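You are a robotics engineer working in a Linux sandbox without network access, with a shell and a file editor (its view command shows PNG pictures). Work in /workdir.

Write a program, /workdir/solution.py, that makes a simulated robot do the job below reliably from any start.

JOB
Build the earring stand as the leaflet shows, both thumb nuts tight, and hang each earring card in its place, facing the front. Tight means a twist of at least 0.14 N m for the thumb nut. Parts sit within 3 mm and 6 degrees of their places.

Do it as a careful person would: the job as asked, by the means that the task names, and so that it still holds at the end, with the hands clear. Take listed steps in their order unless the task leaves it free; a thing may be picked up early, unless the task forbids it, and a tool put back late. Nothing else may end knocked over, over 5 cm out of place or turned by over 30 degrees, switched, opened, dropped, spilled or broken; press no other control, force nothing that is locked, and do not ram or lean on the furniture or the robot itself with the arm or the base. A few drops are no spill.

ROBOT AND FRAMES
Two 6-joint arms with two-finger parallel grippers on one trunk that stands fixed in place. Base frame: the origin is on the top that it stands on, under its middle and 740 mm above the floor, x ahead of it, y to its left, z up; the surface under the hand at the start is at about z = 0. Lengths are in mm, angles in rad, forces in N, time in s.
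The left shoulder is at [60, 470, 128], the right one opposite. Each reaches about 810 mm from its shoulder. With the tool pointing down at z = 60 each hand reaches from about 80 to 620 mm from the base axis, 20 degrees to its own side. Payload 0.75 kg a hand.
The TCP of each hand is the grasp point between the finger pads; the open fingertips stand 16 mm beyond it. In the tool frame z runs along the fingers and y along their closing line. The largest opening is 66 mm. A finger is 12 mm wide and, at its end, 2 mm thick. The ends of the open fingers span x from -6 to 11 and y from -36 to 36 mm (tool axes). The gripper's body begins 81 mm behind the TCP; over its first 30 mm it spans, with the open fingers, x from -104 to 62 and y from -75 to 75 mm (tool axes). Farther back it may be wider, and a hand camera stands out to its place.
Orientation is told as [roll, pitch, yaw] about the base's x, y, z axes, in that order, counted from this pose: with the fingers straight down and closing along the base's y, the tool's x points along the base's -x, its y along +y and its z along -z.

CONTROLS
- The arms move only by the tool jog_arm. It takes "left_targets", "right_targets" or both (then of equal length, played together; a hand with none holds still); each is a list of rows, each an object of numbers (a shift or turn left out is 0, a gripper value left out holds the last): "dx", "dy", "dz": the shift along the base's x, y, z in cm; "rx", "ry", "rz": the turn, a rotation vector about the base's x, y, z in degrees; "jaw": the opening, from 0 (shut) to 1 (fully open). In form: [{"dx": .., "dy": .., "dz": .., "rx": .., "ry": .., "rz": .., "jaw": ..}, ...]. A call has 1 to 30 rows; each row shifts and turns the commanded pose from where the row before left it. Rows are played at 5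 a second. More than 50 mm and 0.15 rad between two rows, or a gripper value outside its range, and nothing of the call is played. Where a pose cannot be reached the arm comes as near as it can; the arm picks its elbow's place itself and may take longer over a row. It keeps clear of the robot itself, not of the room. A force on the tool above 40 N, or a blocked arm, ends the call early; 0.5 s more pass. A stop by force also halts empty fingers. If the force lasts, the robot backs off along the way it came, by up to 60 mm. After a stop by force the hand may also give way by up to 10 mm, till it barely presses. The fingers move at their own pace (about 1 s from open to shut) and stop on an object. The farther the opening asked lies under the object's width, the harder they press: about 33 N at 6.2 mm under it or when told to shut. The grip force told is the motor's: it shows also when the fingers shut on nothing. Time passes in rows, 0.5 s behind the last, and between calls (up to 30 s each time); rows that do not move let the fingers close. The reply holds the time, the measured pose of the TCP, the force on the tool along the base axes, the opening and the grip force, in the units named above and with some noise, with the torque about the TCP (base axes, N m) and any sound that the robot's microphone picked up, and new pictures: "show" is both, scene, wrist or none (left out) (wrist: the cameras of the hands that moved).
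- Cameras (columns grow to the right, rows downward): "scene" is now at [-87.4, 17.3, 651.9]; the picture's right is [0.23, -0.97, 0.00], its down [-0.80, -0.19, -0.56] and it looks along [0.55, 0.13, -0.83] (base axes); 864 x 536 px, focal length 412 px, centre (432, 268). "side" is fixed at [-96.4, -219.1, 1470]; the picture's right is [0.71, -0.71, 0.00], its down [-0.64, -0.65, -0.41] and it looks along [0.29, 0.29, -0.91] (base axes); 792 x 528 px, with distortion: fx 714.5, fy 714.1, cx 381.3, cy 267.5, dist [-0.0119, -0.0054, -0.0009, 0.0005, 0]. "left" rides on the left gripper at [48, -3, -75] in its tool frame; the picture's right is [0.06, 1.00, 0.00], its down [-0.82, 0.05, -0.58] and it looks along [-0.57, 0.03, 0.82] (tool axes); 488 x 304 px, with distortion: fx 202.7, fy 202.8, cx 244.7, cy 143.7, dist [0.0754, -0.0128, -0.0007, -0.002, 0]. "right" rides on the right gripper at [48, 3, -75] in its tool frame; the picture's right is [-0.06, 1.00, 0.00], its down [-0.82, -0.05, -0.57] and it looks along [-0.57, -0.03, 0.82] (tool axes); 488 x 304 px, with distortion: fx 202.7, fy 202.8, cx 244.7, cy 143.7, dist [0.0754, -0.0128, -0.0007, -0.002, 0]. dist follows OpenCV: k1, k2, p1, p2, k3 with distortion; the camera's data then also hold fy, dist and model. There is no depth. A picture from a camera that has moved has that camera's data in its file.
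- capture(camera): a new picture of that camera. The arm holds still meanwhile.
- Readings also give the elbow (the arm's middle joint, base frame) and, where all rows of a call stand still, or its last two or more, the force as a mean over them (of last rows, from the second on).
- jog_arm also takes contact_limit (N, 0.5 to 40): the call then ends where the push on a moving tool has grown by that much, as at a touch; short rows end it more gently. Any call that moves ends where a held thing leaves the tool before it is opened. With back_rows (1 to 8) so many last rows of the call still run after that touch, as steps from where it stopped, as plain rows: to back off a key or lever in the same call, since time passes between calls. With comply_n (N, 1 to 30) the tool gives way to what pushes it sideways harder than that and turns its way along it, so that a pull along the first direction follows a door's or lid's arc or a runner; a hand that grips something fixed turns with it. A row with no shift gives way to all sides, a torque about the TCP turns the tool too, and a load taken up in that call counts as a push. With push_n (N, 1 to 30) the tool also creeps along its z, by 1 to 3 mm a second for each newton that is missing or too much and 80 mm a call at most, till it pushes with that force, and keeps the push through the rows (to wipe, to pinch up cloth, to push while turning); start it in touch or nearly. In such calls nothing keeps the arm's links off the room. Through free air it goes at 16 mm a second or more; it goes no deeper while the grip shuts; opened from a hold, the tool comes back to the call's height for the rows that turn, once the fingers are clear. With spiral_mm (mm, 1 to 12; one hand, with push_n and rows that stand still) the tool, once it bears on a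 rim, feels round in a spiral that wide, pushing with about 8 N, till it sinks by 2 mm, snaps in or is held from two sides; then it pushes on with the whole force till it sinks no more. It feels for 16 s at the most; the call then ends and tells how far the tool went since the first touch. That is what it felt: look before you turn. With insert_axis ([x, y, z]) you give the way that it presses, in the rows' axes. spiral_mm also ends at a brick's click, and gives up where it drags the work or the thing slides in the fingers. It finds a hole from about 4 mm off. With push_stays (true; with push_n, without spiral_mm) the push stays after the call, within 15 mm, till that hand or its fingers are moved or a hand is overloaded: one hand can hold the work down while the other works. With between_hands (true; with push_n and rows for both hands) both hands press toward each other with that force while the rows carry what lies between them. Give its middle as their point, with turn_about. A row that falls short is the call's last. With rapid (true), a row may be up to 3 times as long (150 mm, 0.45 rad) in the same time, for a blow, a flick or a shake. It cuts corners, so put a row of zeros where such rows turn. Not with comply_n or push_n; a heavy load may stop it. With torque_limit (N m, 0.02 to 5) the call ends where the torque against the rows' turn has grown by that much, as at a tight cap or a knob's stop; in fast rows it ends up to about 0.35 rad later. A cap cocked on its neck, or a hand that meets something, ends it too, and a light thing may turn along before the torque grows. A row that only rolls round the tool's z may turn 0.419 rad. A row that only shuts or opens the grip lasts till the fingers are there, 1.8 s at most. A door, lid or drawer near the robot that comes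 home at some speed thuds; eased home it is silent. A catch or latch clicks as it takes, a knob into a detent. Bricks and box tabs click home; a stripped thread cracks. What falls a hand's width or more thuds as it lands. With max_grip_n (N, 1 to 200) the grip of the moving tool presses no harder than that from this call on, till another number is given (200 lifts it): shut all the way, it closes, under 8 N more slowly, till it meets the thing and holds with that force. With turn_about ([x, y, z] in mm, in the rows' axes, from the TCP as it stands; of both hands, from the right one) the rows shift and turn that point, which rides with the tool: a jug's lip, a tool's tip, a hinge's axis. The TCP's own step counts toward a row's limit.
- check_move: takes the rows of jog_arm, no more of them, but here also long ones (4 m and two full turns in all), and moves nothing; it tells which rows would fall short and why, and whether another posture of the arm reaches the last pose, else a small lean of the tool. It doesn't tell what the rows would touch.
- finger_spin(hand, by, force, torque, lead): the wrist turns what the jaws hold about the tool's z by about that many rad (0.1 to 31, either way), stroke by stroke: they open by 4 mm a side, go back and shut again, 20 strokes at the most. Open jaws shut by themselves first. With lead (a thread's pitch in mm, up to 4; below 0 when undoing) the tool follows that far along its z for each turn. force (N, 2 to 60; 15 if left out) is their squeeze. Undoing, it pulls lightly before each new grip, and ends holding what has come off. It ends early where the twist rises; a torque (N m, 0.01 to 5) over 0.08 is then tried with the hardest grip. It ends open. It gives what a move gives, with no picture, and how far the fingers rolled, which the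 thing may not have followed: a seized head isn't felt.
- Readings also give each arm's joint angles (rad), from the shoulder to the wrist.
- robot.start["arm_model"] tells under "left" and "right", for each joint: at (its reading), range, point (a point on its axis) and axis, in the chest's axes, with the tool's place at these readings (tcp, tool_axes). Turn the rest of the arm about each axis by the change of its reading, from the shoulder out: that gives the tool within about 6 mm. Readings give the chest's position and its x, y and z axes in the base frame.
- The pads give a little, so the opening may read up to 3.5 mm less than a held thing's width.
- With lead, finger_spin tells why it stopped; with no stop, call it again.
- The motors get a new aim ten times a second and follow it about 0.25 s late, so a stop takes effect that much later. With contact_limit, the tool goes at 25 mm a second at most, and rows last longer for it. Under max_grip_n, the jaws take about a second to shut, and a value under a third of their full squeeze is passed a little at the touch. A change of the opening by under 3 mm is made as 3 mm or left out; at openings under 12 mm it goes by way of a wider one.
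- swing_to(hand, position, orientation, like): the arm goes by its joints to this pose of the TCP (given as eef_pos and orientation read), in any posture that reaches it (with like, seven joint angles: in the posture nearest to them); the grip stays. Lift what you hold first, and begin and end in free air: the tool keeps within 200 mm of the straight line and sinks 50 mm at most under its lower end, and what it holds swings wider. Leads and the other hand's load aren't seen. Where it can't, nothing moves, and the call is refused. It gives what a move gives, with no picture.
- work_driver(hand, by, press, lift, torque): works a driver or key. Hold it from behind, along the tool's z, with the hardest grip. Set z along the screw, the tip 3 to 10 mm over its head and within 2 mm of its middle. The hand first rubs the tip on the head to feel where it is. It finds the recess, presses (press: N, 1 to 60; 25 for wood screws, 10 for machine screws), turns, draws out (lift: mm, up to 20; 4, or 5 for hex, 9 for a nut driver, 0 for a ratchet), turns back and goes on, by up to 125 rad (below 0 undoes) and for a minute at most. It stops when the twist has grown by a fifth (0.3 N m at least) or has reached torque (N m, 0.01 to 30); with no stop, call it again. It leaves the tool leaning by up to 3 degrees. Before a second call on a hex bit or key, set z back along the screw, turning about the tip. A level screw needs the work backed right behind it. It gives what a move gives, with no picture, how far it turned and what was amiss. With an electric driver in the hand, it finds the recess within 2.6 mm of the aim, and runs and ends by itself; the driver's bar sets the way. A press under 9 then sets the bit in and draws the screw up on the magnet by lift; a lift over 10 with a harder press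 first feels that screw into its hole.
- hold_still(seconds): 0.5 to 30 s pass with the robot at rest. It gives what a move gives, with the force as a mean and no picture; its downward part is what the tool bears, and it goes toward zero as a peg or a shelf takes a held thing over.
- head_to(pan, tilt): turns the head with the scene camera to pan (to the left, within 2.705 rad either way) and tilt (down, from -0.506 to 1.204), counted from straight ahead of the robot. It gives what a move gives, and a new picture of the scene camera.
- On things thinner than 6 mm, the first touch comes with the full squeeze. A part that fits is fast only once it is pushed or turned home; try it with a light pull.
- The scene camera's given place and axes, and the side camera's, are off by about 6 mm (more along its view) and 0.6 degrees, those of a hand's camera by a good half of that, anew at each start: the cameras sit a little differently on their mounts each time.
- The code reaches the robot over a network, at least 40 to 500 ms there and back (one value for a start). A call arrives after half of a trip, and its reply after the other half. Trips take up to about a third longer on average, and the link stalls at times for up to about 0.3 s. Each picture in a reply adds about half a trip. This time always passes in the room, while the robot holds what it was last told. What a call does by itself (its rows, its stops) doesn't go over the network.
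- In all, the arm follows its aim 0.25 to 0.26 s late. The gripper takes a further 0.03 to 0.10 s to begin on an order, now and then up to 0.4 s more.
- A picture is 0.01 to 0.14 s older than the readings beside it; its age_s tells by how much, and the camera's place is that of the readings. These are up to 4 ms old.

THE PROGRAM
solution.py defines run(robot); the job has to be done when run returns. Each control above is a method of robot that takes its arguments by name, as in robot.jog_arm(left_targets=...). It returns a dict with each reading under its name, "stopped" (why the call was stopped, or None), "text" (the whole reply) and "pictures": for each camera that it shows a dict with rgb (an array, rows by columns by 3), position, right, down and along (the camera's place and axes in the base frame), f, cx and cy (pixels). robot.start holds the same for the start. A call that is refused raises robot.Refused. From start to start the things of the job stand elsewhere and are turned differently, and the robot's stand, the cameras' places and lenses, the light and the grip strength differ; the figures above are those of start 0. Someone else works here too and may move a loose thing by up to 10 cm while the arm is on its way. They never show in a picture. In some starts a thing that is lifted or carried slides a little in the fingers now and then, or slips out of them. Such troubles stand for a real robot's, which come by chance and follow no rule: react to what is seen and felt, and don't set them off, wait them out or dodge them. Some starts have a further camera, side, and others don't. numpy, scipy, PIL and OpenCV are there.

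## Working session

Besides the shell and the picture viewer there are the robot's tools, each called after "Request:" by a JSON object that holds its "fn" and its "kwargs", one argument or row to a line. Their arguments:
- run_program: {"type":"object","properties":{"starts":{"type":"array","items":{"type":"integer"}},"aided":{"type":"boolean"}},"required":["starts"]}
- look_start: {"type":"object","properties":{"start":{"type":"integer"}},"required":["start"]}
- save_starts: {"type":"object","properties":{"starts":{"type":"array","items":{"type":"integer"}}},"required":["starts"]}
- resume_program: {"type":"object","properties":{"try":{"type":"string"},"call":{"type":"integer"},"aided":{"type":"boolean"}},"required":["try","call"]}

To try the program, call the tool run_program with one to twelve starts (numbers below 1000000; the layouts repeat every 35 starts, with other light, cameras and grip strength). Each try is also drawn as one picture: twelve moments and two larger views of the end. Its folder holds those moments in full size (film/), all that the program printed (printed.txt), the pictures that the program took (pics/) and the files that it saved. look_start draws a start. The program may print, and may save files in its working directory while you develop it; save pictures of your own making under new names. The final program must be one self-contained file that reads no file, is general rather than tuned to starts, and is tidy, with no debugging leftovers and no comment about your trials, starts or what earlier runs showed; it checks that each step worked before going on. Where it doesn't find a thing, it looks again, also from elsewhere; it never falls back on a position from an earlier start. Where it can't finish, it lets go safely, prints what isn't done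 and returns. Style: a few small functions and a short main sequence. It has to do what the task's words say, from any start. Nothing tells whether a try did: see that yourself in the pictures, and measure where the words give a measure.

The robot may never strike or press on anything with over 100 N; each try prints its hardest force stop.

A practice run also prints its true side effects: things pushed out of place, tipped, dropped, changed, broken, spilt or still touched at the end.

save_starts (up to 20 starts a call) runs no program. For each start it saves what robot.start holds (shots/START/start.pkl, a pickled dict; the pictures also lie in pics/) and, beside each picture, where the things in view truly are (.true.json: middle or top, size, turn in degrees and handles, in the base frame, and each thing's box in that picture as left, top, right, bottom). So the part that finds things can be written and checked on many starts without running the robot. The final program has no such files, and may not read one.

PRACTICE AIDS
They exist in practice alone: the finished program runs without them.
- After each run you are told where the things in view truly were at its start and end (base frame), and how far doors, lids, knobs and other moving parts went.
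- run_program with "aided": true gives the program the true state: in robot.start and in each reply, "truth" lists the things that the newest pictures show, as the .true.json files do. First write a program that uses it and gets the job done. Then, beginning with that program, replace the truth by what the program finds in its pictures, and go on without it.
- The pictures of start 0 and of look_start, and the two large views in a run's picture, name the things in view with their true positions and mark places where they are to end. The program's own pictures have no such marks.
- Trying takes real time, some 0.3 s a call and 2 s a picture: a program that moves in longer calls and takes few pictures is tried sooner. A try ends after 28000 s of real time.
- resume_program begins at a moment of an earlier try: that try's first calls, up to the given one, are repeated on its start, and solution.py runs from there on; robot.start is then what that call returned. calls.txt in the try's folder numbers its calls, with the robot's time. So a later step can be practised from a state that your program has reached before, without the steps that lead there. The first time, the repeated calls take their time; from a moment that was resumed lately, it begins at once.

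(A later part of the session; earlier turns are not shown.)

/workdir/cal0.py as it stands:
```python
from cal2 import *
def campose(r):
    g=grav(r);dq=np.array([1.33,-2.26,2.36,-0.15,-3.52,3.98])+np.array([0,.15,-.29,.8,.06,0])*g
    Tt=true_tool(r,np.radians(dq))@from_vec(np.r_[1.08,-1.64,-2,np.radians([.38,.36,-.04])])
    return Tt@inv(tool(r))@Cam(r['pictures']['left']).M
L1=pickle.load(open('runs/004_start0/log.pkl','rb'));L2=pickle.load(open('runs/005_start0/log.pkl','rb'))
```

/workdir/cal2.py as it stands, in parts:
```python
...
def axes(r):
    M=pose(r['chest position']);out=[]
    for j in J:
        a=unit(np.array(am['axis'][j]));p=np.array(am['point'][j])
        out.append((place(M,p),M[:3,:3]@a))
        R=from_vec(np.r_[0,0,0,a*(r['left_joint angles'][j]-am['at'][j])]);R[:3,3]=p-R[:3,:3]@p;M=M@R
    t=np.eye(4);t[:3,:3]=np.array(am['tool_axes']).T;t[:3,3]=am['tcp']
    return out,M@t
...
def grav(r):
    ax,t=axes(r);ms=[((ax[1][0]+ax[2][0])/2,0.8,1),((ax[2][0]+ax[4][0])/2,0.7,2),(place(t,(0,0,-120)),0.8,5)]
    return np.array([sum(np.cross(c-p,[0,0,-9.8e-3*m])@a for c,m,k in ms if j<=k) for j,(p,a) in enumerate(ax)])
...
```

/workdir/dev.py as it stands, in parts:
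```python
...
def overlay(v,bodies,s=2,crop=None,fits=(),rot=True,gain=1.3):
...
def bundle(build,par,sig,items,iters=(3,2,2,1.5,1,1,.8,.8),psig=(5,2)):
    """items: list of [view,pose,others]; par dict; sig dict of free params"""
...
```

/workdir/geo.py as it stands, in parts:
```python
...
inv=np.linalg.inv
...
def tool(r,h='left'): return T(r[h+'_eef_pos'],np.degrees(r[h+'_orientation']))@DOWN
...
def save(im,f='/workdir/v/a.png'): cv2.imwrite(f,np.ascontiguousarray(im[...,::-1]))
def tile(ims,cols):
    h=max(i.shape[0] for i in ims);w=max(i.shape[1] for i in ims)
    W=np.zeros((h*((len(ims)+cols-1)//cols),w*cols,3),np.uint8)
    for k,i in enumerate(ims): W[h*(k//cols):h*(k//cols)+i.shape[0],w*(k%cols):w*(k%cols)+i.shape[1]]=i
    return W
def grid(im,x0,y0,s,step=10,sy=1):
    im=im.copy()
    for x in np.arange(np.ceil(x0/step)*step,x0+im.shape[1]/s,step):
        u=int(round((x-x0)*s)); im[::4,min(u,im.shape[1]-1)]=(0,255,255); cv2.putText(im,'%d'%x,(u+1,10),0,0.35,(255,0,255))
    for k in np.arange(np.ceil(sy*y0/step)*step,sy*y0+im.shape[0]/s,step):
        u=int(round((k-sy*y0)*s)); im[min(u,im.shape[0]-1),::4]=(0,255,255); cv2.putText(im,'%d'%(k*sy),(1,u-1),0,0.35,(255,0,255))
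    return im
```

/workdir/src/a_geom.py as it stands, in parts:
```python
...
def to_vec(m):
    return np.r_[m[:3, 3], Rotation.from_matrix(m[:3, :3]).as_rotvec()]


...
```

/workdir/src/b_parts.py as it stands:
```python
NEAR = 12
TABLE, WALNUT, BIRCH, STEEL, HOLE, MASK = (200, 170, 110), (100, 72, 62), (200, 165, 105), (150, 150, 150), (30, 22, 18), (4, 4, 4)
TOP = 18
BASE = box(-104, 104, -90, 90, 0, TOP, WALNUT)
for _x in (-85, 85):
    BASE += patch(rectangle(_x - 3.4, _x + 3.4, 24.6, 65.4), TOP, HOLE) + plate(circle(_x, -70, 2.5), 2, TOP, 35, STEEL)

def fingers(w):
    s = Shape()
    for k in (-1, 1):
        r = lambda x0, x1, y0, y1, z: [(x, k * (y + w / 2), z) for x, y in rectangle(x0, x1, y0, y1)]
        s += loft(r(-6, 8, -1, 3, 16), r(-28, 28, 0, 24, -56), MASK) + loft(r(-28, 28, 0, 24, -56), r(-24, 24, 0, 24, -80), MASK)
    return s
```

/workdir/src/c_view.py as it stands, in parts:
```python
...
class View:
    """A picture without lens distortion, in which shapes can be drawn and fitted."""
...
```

View /workdir/v/a.png

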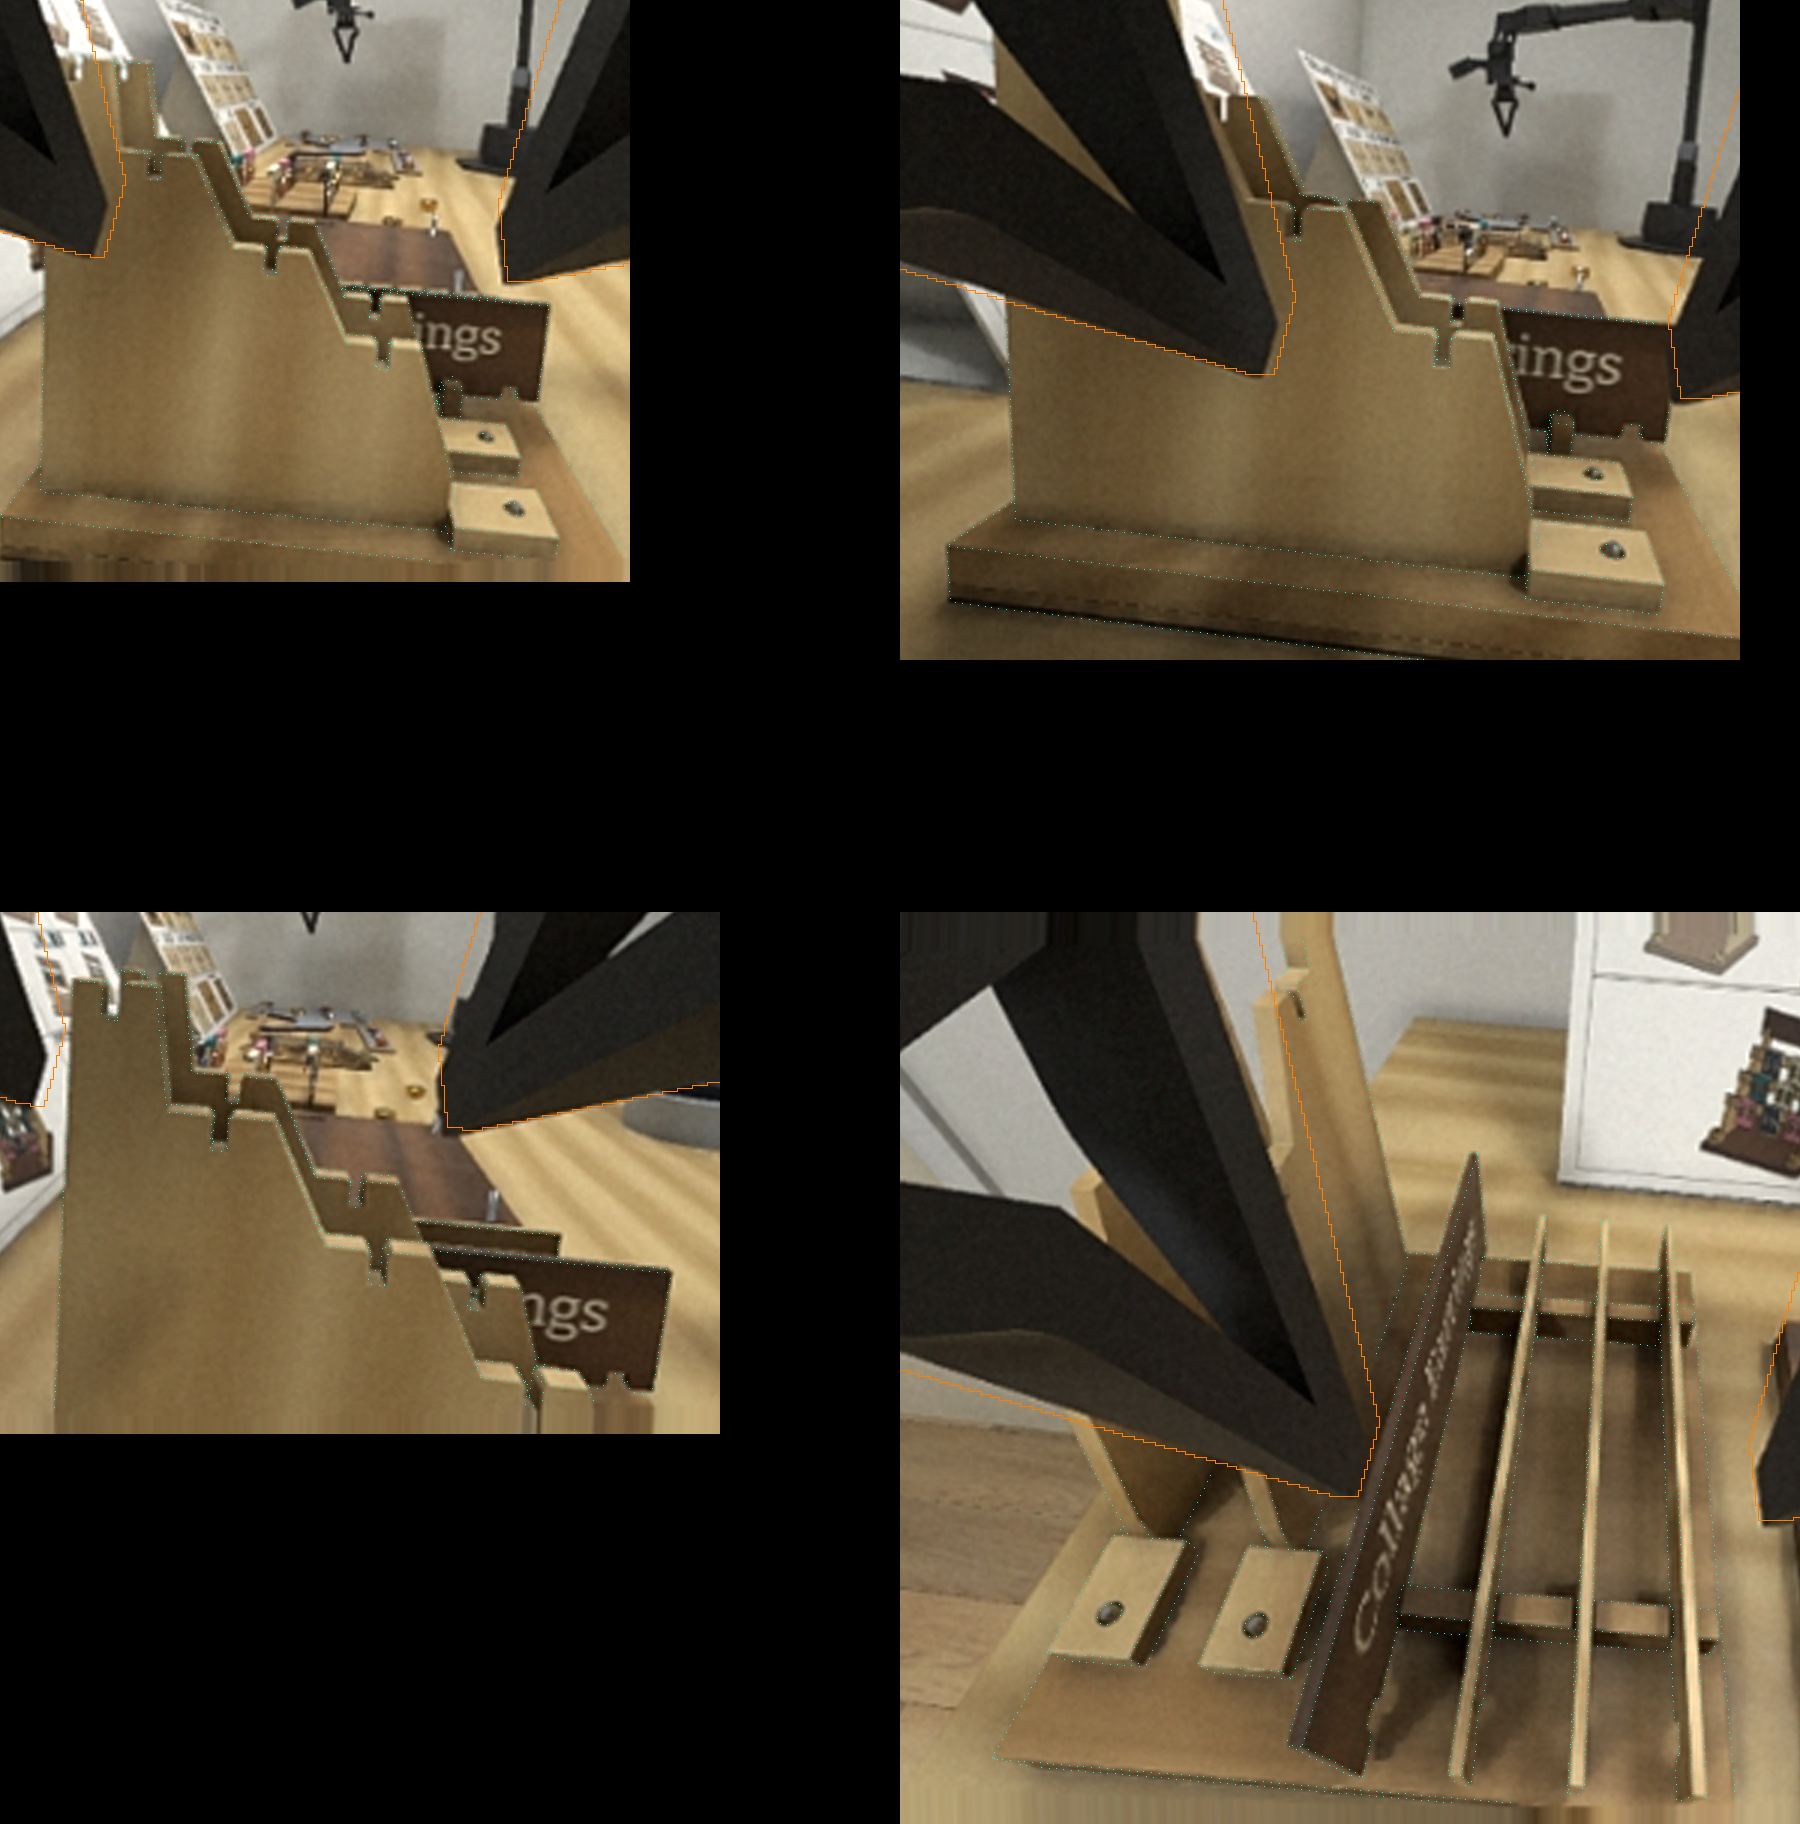

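```bash
cd /workdir
python3 - <<'E'
from cal0 import *
prev=None
for r in L2[7:58]:
    if 'cmd' not in r or 'right' in r['pictures'] or r['tag']=='see': continue
    if norm(r['cmd'][:3,3]-tool(r)[:3,3])>30: continue
    ax,_=axes(r);p=tool(r)[:3,3]
    Jm=np.array([np.r_[np.cross(a,p-o),a] for o,a in ax]).T
    e=np.r_[r['cmd'][:3,3]-p,to_vec(r['cmd']@inv(tool(r)))[3:]]
    q=np.array(r['left_joint angles'])[J]
    if prev is not None: print('lag',np.degrees(np.linalg.solve(Jm,e)),'mov',np.round(np.degrees(q-prev),1),'g',np.round(grav(r)[1:5],1))
    prev=q
E
```

```text
lag [-0.34  0.37 -0.99  0.29  0.39 -0.49] mov [-13.8  25.5 -11.6  35.5  20.5 -16.5] g [ 6.   3.2 -0.1 -0.1]
lag [ 0.2  -0.44 -0.18  0.17  0.09  0.29] mov [ 15.6 -21.7  24.9 -16.6 -21.3  17.7] g [4.1 3.4 0.1 0.1]
lag [ 0.22 -0.16 -0.19  0.13 -0.07  0.47] mov [ 12.   -5.4  15.1 -17.8 -12.9  21.3] g [3.4 3.3 0.2 0.1]
lag [-0.7   0.14 -0.84  1.09 -0.2  -0.29] mov [-14.3  15.4 -24.7  20.1  19.2  20. ] g [ 5.   3.3  0.1 -0. ]
lag [-0.77 -1.44  0.72  1.19 -1.12 -0.53] mov [-8.2 -0.8  1.1  8.9 -2.8 35.1] g [ 4.9  3.3 -0.   0. ]
lag [ 0.04 -0.18 -0.94  0.6  -0.29  0.49] mov [ 13.2  21.5 -28.3 -15.2  25.7  13.2] g [ 6.7  3.2  0.1 -0.2]
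lag [-0.62 -1.13  0.25  1.05 -0.49 -0.63] mov [ -3.5 -20.1  21.5   6.4 -17.2 -46.8] g [ 5.1  3.3  0.1 -0. ]
lag [-0.36  0.26 -1.17  0.36  0.44 -0.53] mov [ -9.   -0.4  -4.2   9.    7.  -54.4] g [ 5.   3.3 -0.  -0. ]
lag [ 0.16 -0.13 -0.4  -0.51  0.08  0.14] mov [  0.1  -7.5  18.9  -2.2 -20.2 -45.1] g [ 4.3  3.3 -0.   0. ]
lag [ 0.81  0.41 -0.95 -1.03 -0.26  0.4 ] mov [  1.7   9.3 -12.3  -3.4  11.8 -42.2] g [ 5.1  3.3  0.  -0. ]
lag [ 0.28 -1.29  0.63 -0.76 -1.3   0.19] mov [ -3.1  -0.5   1.3   3.3  -3.1 -49.2] g [ 5.1  3.3 -0.  -0. ]
lag [ 0.43 -1.71  1.29 -0.36 -2.23 -0.09] mov [  3.5  -2.3   2.9  -3.9  -3.6 -40.1] g [4.9 3.3 0.  0. ]
lag [ 0.3  -0.43 -0.08 -0.42 -1.48  0.43] mov [-18.3   5.2  -9.5  17.8  12.4  24. ] g [ 5.4  3.3 -0.2 -0.1]
lag [ 0.88 -0.77  0.17 -1.04 -0.9   1.26] mov [ -1.4 -17.4  18.1   0.4 -12.3  41.8] g [ 3.8  3.4 -0.2  0. ]
lag [ 0.52  0.53 -1.04 -0.44  0.15  0.56] mov [ 17.7  12.7 -23.1 -14.9  20.2  65.8] g [ 5.   3.3 -0.  -0.1]
lag [ 0.53 -1.25  0.6  -0.5  -1.55 -0.08] mov [-44.1 -16.1   5.7   0.4   7.4 -88.5] g [ 3.4  3.3 -0.  -0. ]
lag [ 0.39 -0.58  1.4  -0.52 -1.76 -0.36] mov [-13.1   2.1   5.4   4.8  -7.6 -12.6] g [ 3.6  3.3 -0.1 -0. ]
lag [ 0.27 -0.72  0.28 -0.31 -1.49 -0.65] mov [-22.2  13.6   0.4  18.7   4.2 -22.3] g [ 4.7  3.1 -0.2 -0.2]
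lag [-0.05 -0.39  0.81  0.01 -1.08 -0.75] mov [-6.5 12.   0.9 10.4  4.3 -9.5] g [ 5.5  2.8 -0.3 -0.4]
lag [ 0.2  -1.33  1.05 -0.05 -1.8  -1.14] mov [  2.1  -5.3  17.2  -1.4 -12.1  -4.5] g [ 4.7  2.5 -0.3 -0.4]
lag [ 0.17 -0.39  0.22 -0.26 -1.33 -0.58] mov [  7.1   5.4 -19.5   7.    9.2  13.2] g [ 5.6  2.9 -0.4 -0.3]
lag [ 0.14 -1.77  1.27 -0.56 -1.94 -0.33] mov [ -2.6 -11.    0.4 -15.8  -0.9   0.5] g [ 4.8  3.1 -0.2 -0.2]
lag [ 1.08 -1.6   1.02 -1.1  -1.56  0.74] mov [ 34.6 -16.5  -5.3 -23.1   2.9  34.4] g [ 3.4  3.3 -0.  -0. ]
lag [-0.28  0.18 -1.03  0.63  0.17 -0.41] mov [ 60.4  26.1 -13.1  -1.7 -14.4 150.1] g [ 6.   3.4  0.  -0. ]
lag [-0.26 -0.32 -0.31  0.27  0.13 -0.84] mov [-19.9 -13.   27.3   0.4 -14.5 -19.3] g [ 4.7  3.3  0.  -0. ]
lag [-0.17 -0.12 -0.53  0.24  0.1  -0.74] mov [-0.1  0.   0.   0.   0.  -0.2] g [ 4.7  3.3  0.  -0. ]
lag [-0.23  0.04 -0.71  0.24  0.12 -0.81] mov [-0.1  0.   0.   0.   0.  -0.1] g [ 4.7  3.3  0.  -0. ]
lag [-0.2   0.13 -0.84  0.27  0.21 -0.78] mov [-0.1  0.   0.   0.   0.  -0.1] g [ 4.7  3.3  0.  -0. ]
lag [-0.24  0.26 -0.99  0.27  0.23 -0.82] mov [-0.1  0.   0.   0.   0.  -0.1] g [ 4.7  3.3  0.  -0. ]
lag [-0.3   0.4  -1.12  0.27  0.22 -0.89] mov [0.  0.  0.  0.  0.1 0. ] g [ 4.7  3.3  0.  -0. ]
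lag [-0.16  0.6  -1.33  0.18  0.3  -0.73] mov [-0.2  0.  -0.1  0.   0.  -0.2] g [ 4.7  3.3  0.  -0. ]
lag [-0.27  0.71 -1.29  0.26  0.25 -0.73] mov [ 0.   0.  -0.2  0.   0.  -0.1] g [ 4.7  3.3  0.  -0. ]
lag [-0.16  0.76 -1.09  0.23  0.16 -0.62] mov [-0.2  0.1 -0.3  0.   0.1 -0.2] g [ 4.7  3.3  0.  -0. ]
lag [-0.05  0.6  -0.89  0.24  0.12 -0.51] mov [0. 0. 0. 0. 0. 0.] g [ 4.7  3.3  0.  -0. ]
lag [ 0.1   0.48 -0.73  0.14  0.14 -0.34] mov [0. 0. 0. 0. 0. 0.] g [ 4.7  3.3  0.  -0. ]
lag [ 0.2   0.32 -0.53  0.14  0.1  -0.23] mov [0. 0. 0. 0. 0. 0.] g [ 4.7  3.3  0.  -0. ]
lag [ 0.3   0.2  -0.38  0.14  0.07 -0.14] mov [0. 0. 0. 0. 0. 0.] g [ 4.7  3.3  0.  -0. ]
lag [ 0.38  0.07 -0.22  0.14  0.05 -0.05] mov [ 0.  -0.1  0.   0.   0.   0. ] g [ 4.7  3.3  0.  -0. ]
lag [ 0.34 -0.04 -0.3   0.26  0.01 -0.12] mov [0.  0.  0.3 0.  0.  0. ] g [ 4.7  3.3  0.  -0. ]
lag [ 0.47 -0.24 -0.08  0.19 -0.11  0.02] mov [0. 0. 0. 0. 0. 0.] g [ 4.7  3.3  0.  -0. ]
lag [ 0.4  -0.32 -0.11  0.19  0.01 -0.04] mov [ 0.2  0.   0.1  0.  -0.1  0.2] g [ 4.7  3.3  0.  -0. ]
lag [ 0.44 -0.23 -0.25  0.19  0.05 -0.01] mov [ 0.  -0.2  0.3  0.   0.   0. ] g [ 4.6  3.3  0.  -0. ]
lag [ 0.36 -0.36 -0.23  0.24  0.05 -0.1 ] mov [ 0.2 -0.1  0.2  0.  -0.1  0.2] g [ 4.6  3.3  0.  -0. ]
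```

```bash
cd /workdir; python3 - <<'E'
from cal0 import *
prev=None;R=[]
off=np.eye(4);off[:3,:3]=tool(st)[:3,:3].T@np.diag([-1,1,-1])
for r in L2[7:58]:
    if 'cmd' not in r or 'right' in r['pictures'] or r['tag']=='see': continue
    if norm(r['cmd'][:3,3]-tool(r)[:3,3])>30: continue
    ax,_=axes(r);p=tool(r)[:3,3];c=r['cmd']@off
    Jm=np.array([np.r_[np.cross(a,p-o),a] for o,a in ax]).T
    e=np.r_[c[:3,3]-p,to_vec(c@inv(tool(r)))[3:]]
    q=np.array(r['left_joint angles'])[J]
    if prev is not None: R.append((np.degrees(np.linalg.solve(Jm,e)),np.degrees(q-prev),grav(r)))
    prev=q
lag,mov,g=map(np.array,zip(*R))
for j in range(6):
    k=abs(mov[:,j])>1;s=np.sign(mov[k,j])
    A=np.c_[np.ones(k.sum()),s]
    x=np.linalg.lstsq(A,lag[k,j],rcond=None)[0];print(j,x,(lag[k,j]-A@x).std().round(2),'+',lag[k,j][s>0],'\n      -',lag[k,j][s<0])
print(lag[-18:].T)
E
```

```text
0 [0.1  0.19] 0.17 + [ 0.4   0.54  0.41  0.32  0.31  0.23  0.16  0.1   0.52 -0.08] 
      - [-0.31 -0.25 -0.25 -0.16 -0.27 -0.14  0.01  0.28 -0.03 -0.05  0.13 -0.06  0.   -0.2 ]
1 [-0.48  0.46] 0.25 + [-0.33 -0.15  0.1   0.26  0.1  -0.04 -0.11 -0.12  0.23  0.21 -0.48] 
      - [-1.02 -0.59 -1.41 -0.64 -1.09 -0.66 -0.89 -0.67 -1.17 -1.24 -0.95]
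2 [0.06 0.41] 0.36 + [0.58 0.52 0.56 0.67 0.25 0.14 0.46 0.22 0.26 0.97 0.6  0.47] 
      - [-0.1  -0.41 -1.2  -0.35 -0.79 -0.64 -0.35 -0.22  0.68 -0.08]
3 [0.   0.14] 0.19 + [0.22 0.19 0.16 0.16 0.19 0.05 0.17 0.17 0.01 0.2  0.05] 
      - [-0.25 -0.78 -0.24  0.12 -0.08 -0.11  0.1   0.05 -0.24 -0.26  0.19]
4 [-0.77  0.16] 0.24 + [-0.8  -0.74  0.13 -0.7  -0.52 -0.58 -0.79 -1.01 -0.63 -0.22 -0.48 -1.01] 
      - [-0.98 -0.91 -0.93 -1.01 -0.88 -0.6  -1.06 -0.72 -1.04 -0.96 -1.03 -1.02]
5 [0.01 0.44] 0.39 + [ 0.76  1.45  0.49  0.37  0.8   0.26  0.5   0.45 -0.55  0.5  -0.08] 
      - [-0.38  0.06 -0.33 -0.28 -0.09 -0.25 -0.16 -0.33 -0.6  -0.65 -0.68 -1.16 -0.63]
[[-0.11 -0.17 -0.13 -0.18 -0.24 -0.1  -0.21 -0.1   0.    0.15  0.26  0.35  0.44  0.4   0.52  0.46  0.5   0.42]
 [-0.75 -0.59 -0.5  -0.37 -0.23 -0.03  0.08  0.13 -0.03 -0.14 -0.3  -0.42 -0.56 -0.67 -0.87 -0.95 -0.86 -0.99]
 [ 0.26  0.08 -0.06 -0.2  -0.33 -0.54 -0.5  -0.3  -0.1   0.06  0.26  0.42  0.57  0.49  0.71  0.68  0.54  0.56]
 [ 0.12  0.12  0.16  0.16  0.16  0.07  0.15  0.13  0.13  0.04  0.04  0.04  0.04  0.16  0.09  0.08  0.08  0.13]
 [-1.05 -1.03 -0.94 -0.93 -0.93 -0.85 -0.91 -1.   -1.04 -1.02 -1.06 -1.09 -1.11 -1.14 -1.26 -1.15 -1.1  -1.11]
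 [-0.53 -0.59 -0.57 -0.61 -0.68 -0.52 -0.53 -0.42 -0.31 -0.14 -0.03  0.06  0.15  0.08  0.22  0.16  0.2   0.11]]
```

```bash
cd /workdir; python3 - <<'E'
from cal0 import *
for s in (0,1,2,3,4):
    d=pickle.load(open(f'shots/{s}/start.pkl','rb'));print(lgd(inv(tool(d))@Cam(d['pictures']['left']).M),end=' ')
print()
for r in L2[1:30:7]: print(lgd(inv(tool(r))@Cam(r['pictures']['left']).M))
print([r['left_grip_width'] for r in L2[1:8]])
ims=[]
for i in (1,3):
    v=View(L2[i]['pictures']['left'])
    im=(255*(v.rgb/255.)**.5).astype(np.uint8)
    ims.append(grid(cv2.resize(im,None,fx=2,fy=2,interpolation=cv2.INTER_CUBIC),-.25,-.25,2,20))
save(tile(ims,2))
E
```

```text
[ 47.99  -4.33 -73.33 -28.03 -26.4   83.58] [ 48.18  -3.38 -73.88 -28.06 -26.46  83.59] [ 47.02  -3.12 -73.48 -28.11 -26.45  83.62] [ 46.38  -2.92 -73.07 -28.07 -26.49  83.64] [ 46.96  -2.02 -72.69 -28.09 -26.5   83.64] 
[ 48.73  -4.17 -73.55 -28.1  -26.41  83.61]
[ 47.7   -4.11 -73.18 -28.08 -26.42  83.61]
[ 47.73  -4.03 -73.4  -27.96 -26.46  83.63]
[ 47.18  -3.84 -73.4  -28.11 -26.46  83.66]Traceback (most recent call last):
  File "<stdin>", line 5, in <module>
KeyError: 'left'
```

View /workdir/v/a.png

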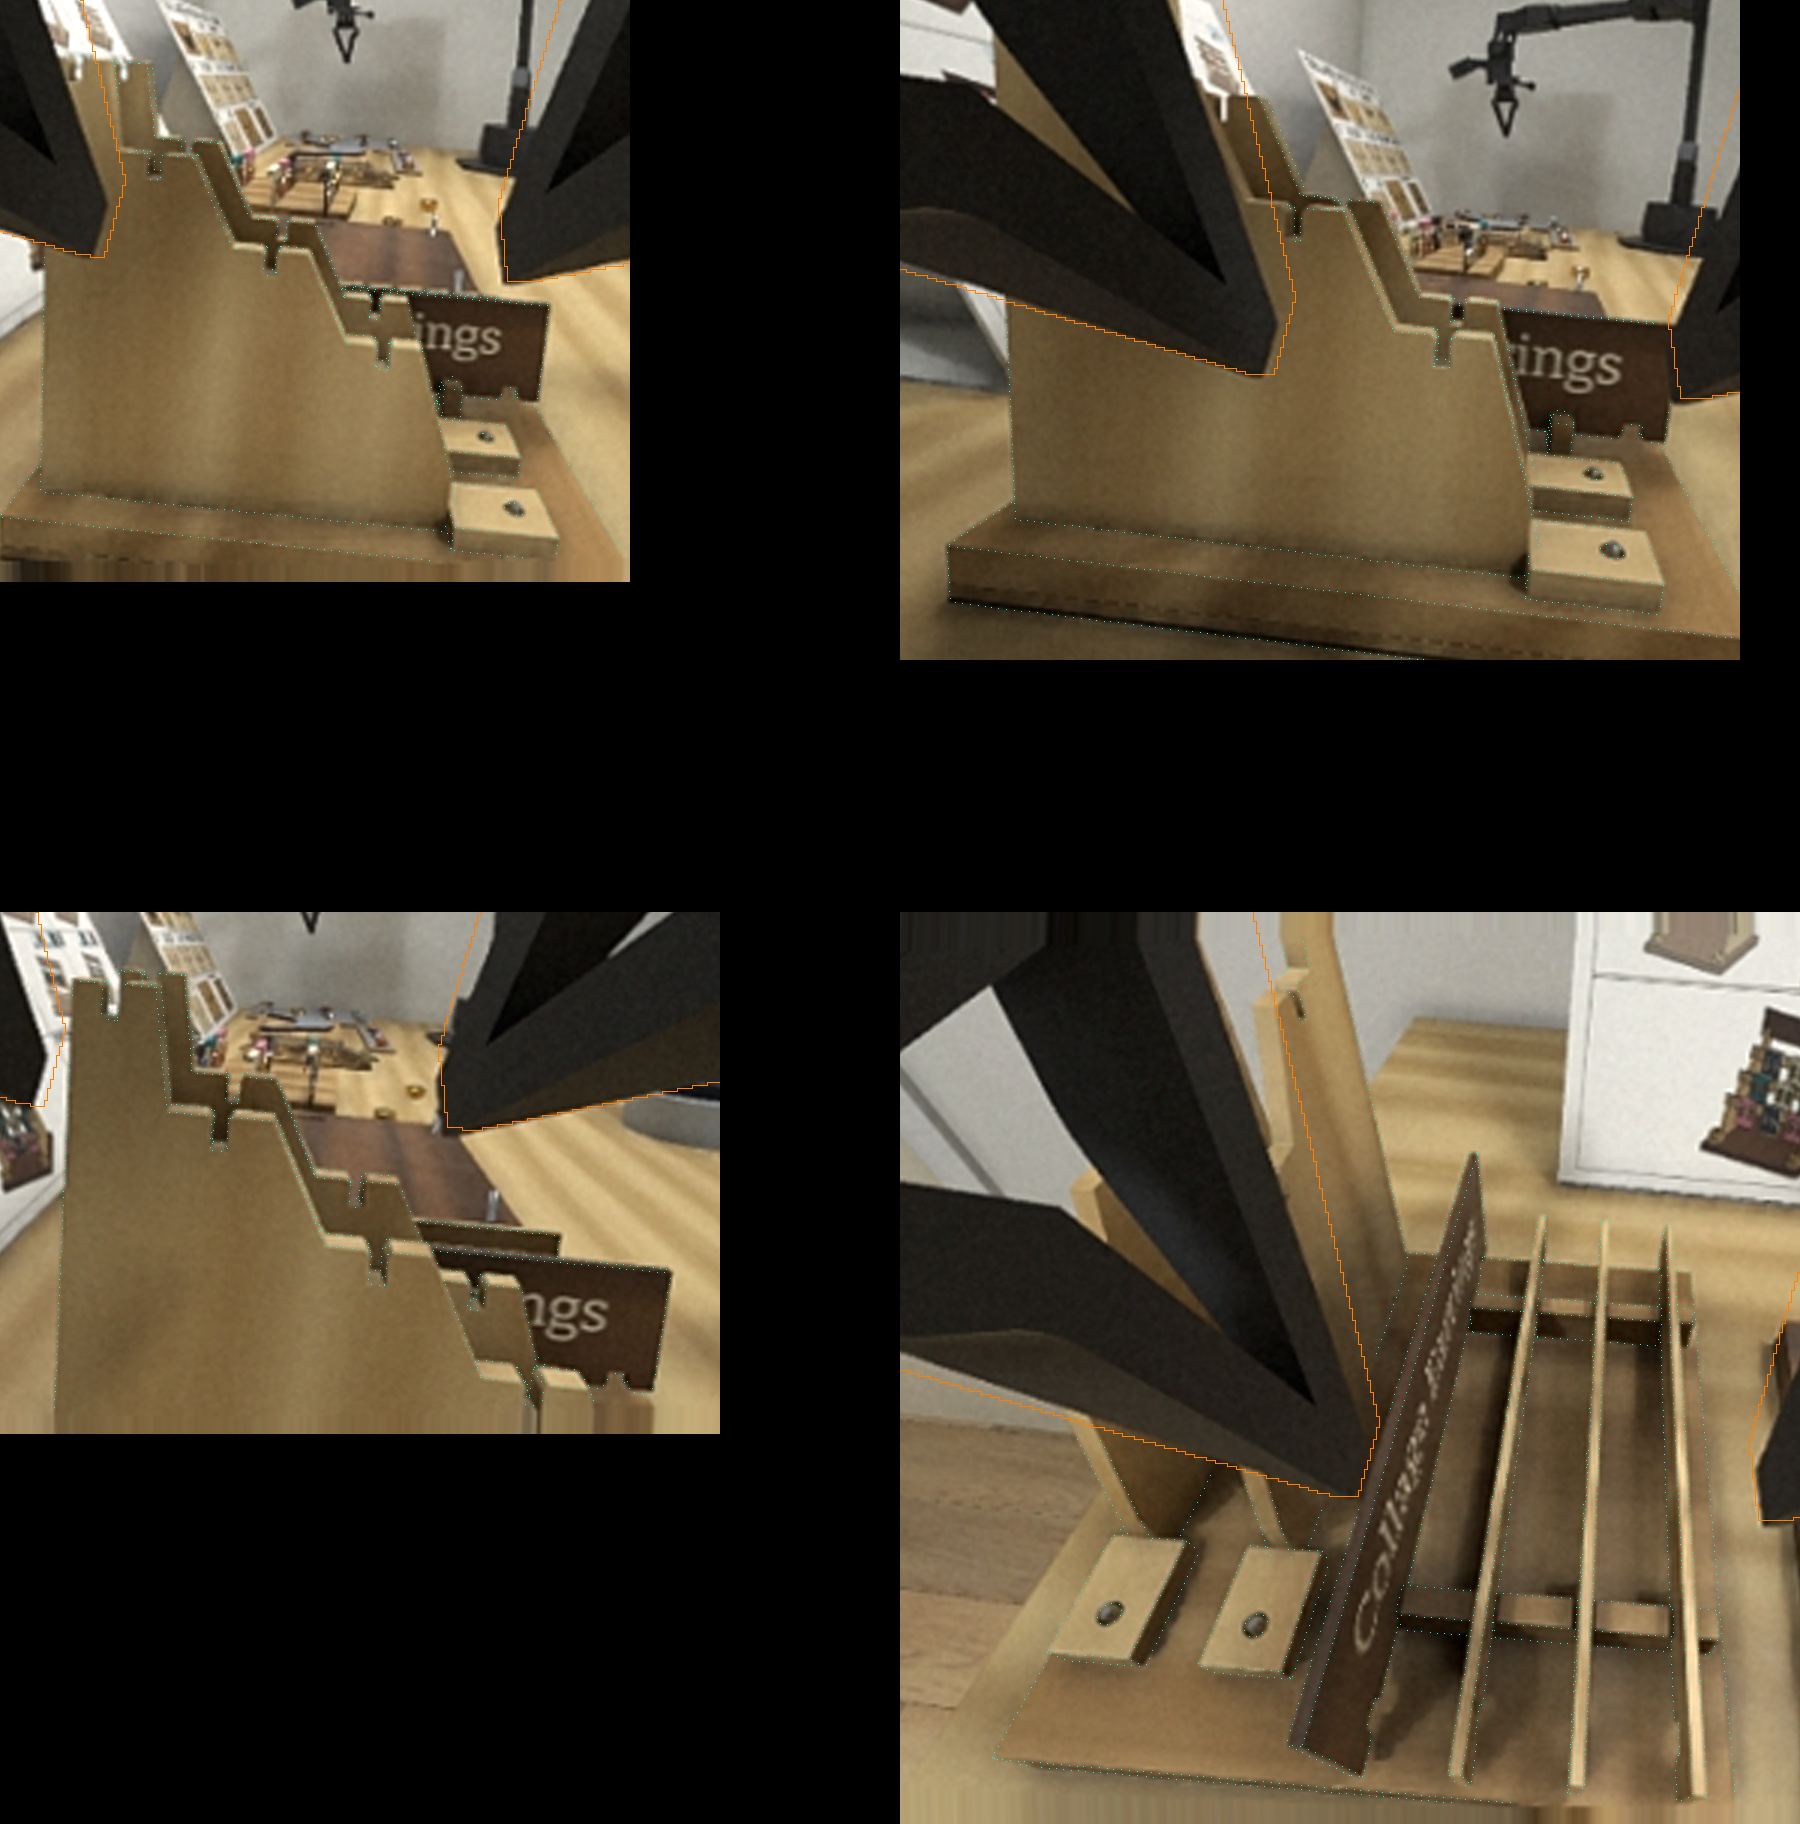

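```bash
cd /workdir; python3 - <<'E'
from cal0 import *
print([r['left_grip_width'] for r in L2[1:8]])
ims=[]
for i in (1,3):
    v=View(L2[i]['pictures']['left'])
    im=(255*(v.rgb/255.)**.5).astype(np.uint8)
    ims.append(grid(cv2.resize(im,None,fx=2,fy=2,interpolation=cv2.INTER_CUBIC),-.25,-.25,2,20))
save(tile(ims,2),'v/b.png')
# which reading is smoothest?
for r in L2[39:52]: print(tool(r)[:3,3], axes(r)[1][:3,3]-tool(r)[:3,3])
for r in L2[8:23]: print(lgd(inv(tool(r))@axes(r)[1])[:3], lgd(inv(axes(r)[1])@Cam(r['pictures']['left']).M))
E
```

```text
[65.9, 49.9, 33.1, 16.0, 5.9, 0.0, 65.9]
[348.8 250.  146.4] [-0.12 -0.07  0.26]
[349.1 251.1 146.6] [ 0.02 -0.59  0.06]
[349.2 251.3 146.7] [ 0.36 -0.21 -0.04]
[350.1 251.8 146.6] [-0.32 -0.42  0.06]
[350.4 252.  146.7] [-0.18 -0.04 -0.04]
[350.6 252.1 146.9] [-0.7   0.1  -0.24]
[351.3 253.  147.1] [-0.09  0.03  0.14]
[352.  252.7 148. ] [-0.12 -0.17  0.1 ]
[353.9 252.8 149.3] [-0.39 -0.12 -0.48]
[354.  252.8 149.3] [-0.49 -0.12 -0.48]
[354.1 252.8 149.4] [-0.59 -0.12 -0.58]
[354.2 252.8 149.4] [-0.69 -0.12 -0.58]
[354.1 252.9 149.4] [-0.59 -0.22 -0.58]
[-0.01  0.53  0.65] [ 47.76  -4.52 -73.81 -28.05 -26.51  83.59]
[ 0.13 -0.16 -0.35] [ 48.25  -4.02 -73.29 -28.05 -26.38  83.58]
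[-0.44 -0.09 -0.27] [ 48.75  -4.04 -73.3  -28.04 -26.33  83.69]
[-0.23  0.2   0.36] [ 49.18  -3.84 -74.   -28.   -26.5   83.67]
[-0.22  0.31  0.1 ] [ 49.53  -2.73 -73.36 -28.07 -26.42  83.68]
[-0.19  0.2   0.03] [ 49.83  -2.96 -74.15 -28.09 -26.42  83.63]
[ 0.19  0.05 -0.24] [ 48.87  -3.92 -73.47 -28.02 -26.47  83.69]
[ 0.15 -0.07  0.32] [ 47.61  -4.06 -73.7  -28.01 -26.44  83.55]
[0.03 0.35 0.1 ] [ 46.81  -4.   -73.44 -28.01 -26.46  83.63]
[0.4  0.   0.22] [ 46.33  -3.1  -73.73 -28.08 -26.47  83.7 ]
[-0.06 -0.32  0.24] [ 47.29  -1.72 -73.56 -28.2  -26.44  83.53]
[-0.28  0.23  0.06] [ 48.21  -1.74 -73.45 -28.08 -26.46  83.57]
[-0.55  0.21  0.15] [ 47.72  -2.04 -73.8  -28.06 -26.45  83.63]
[0.26 0.15 0.22] [ 46.87  -2.98 -73.26 -28.09 -26.46  83.55]
[ 0.1   0.13 -0.51] [ 46.9   -3.86 -73.02 -27.94 -26.4   83.68]
```

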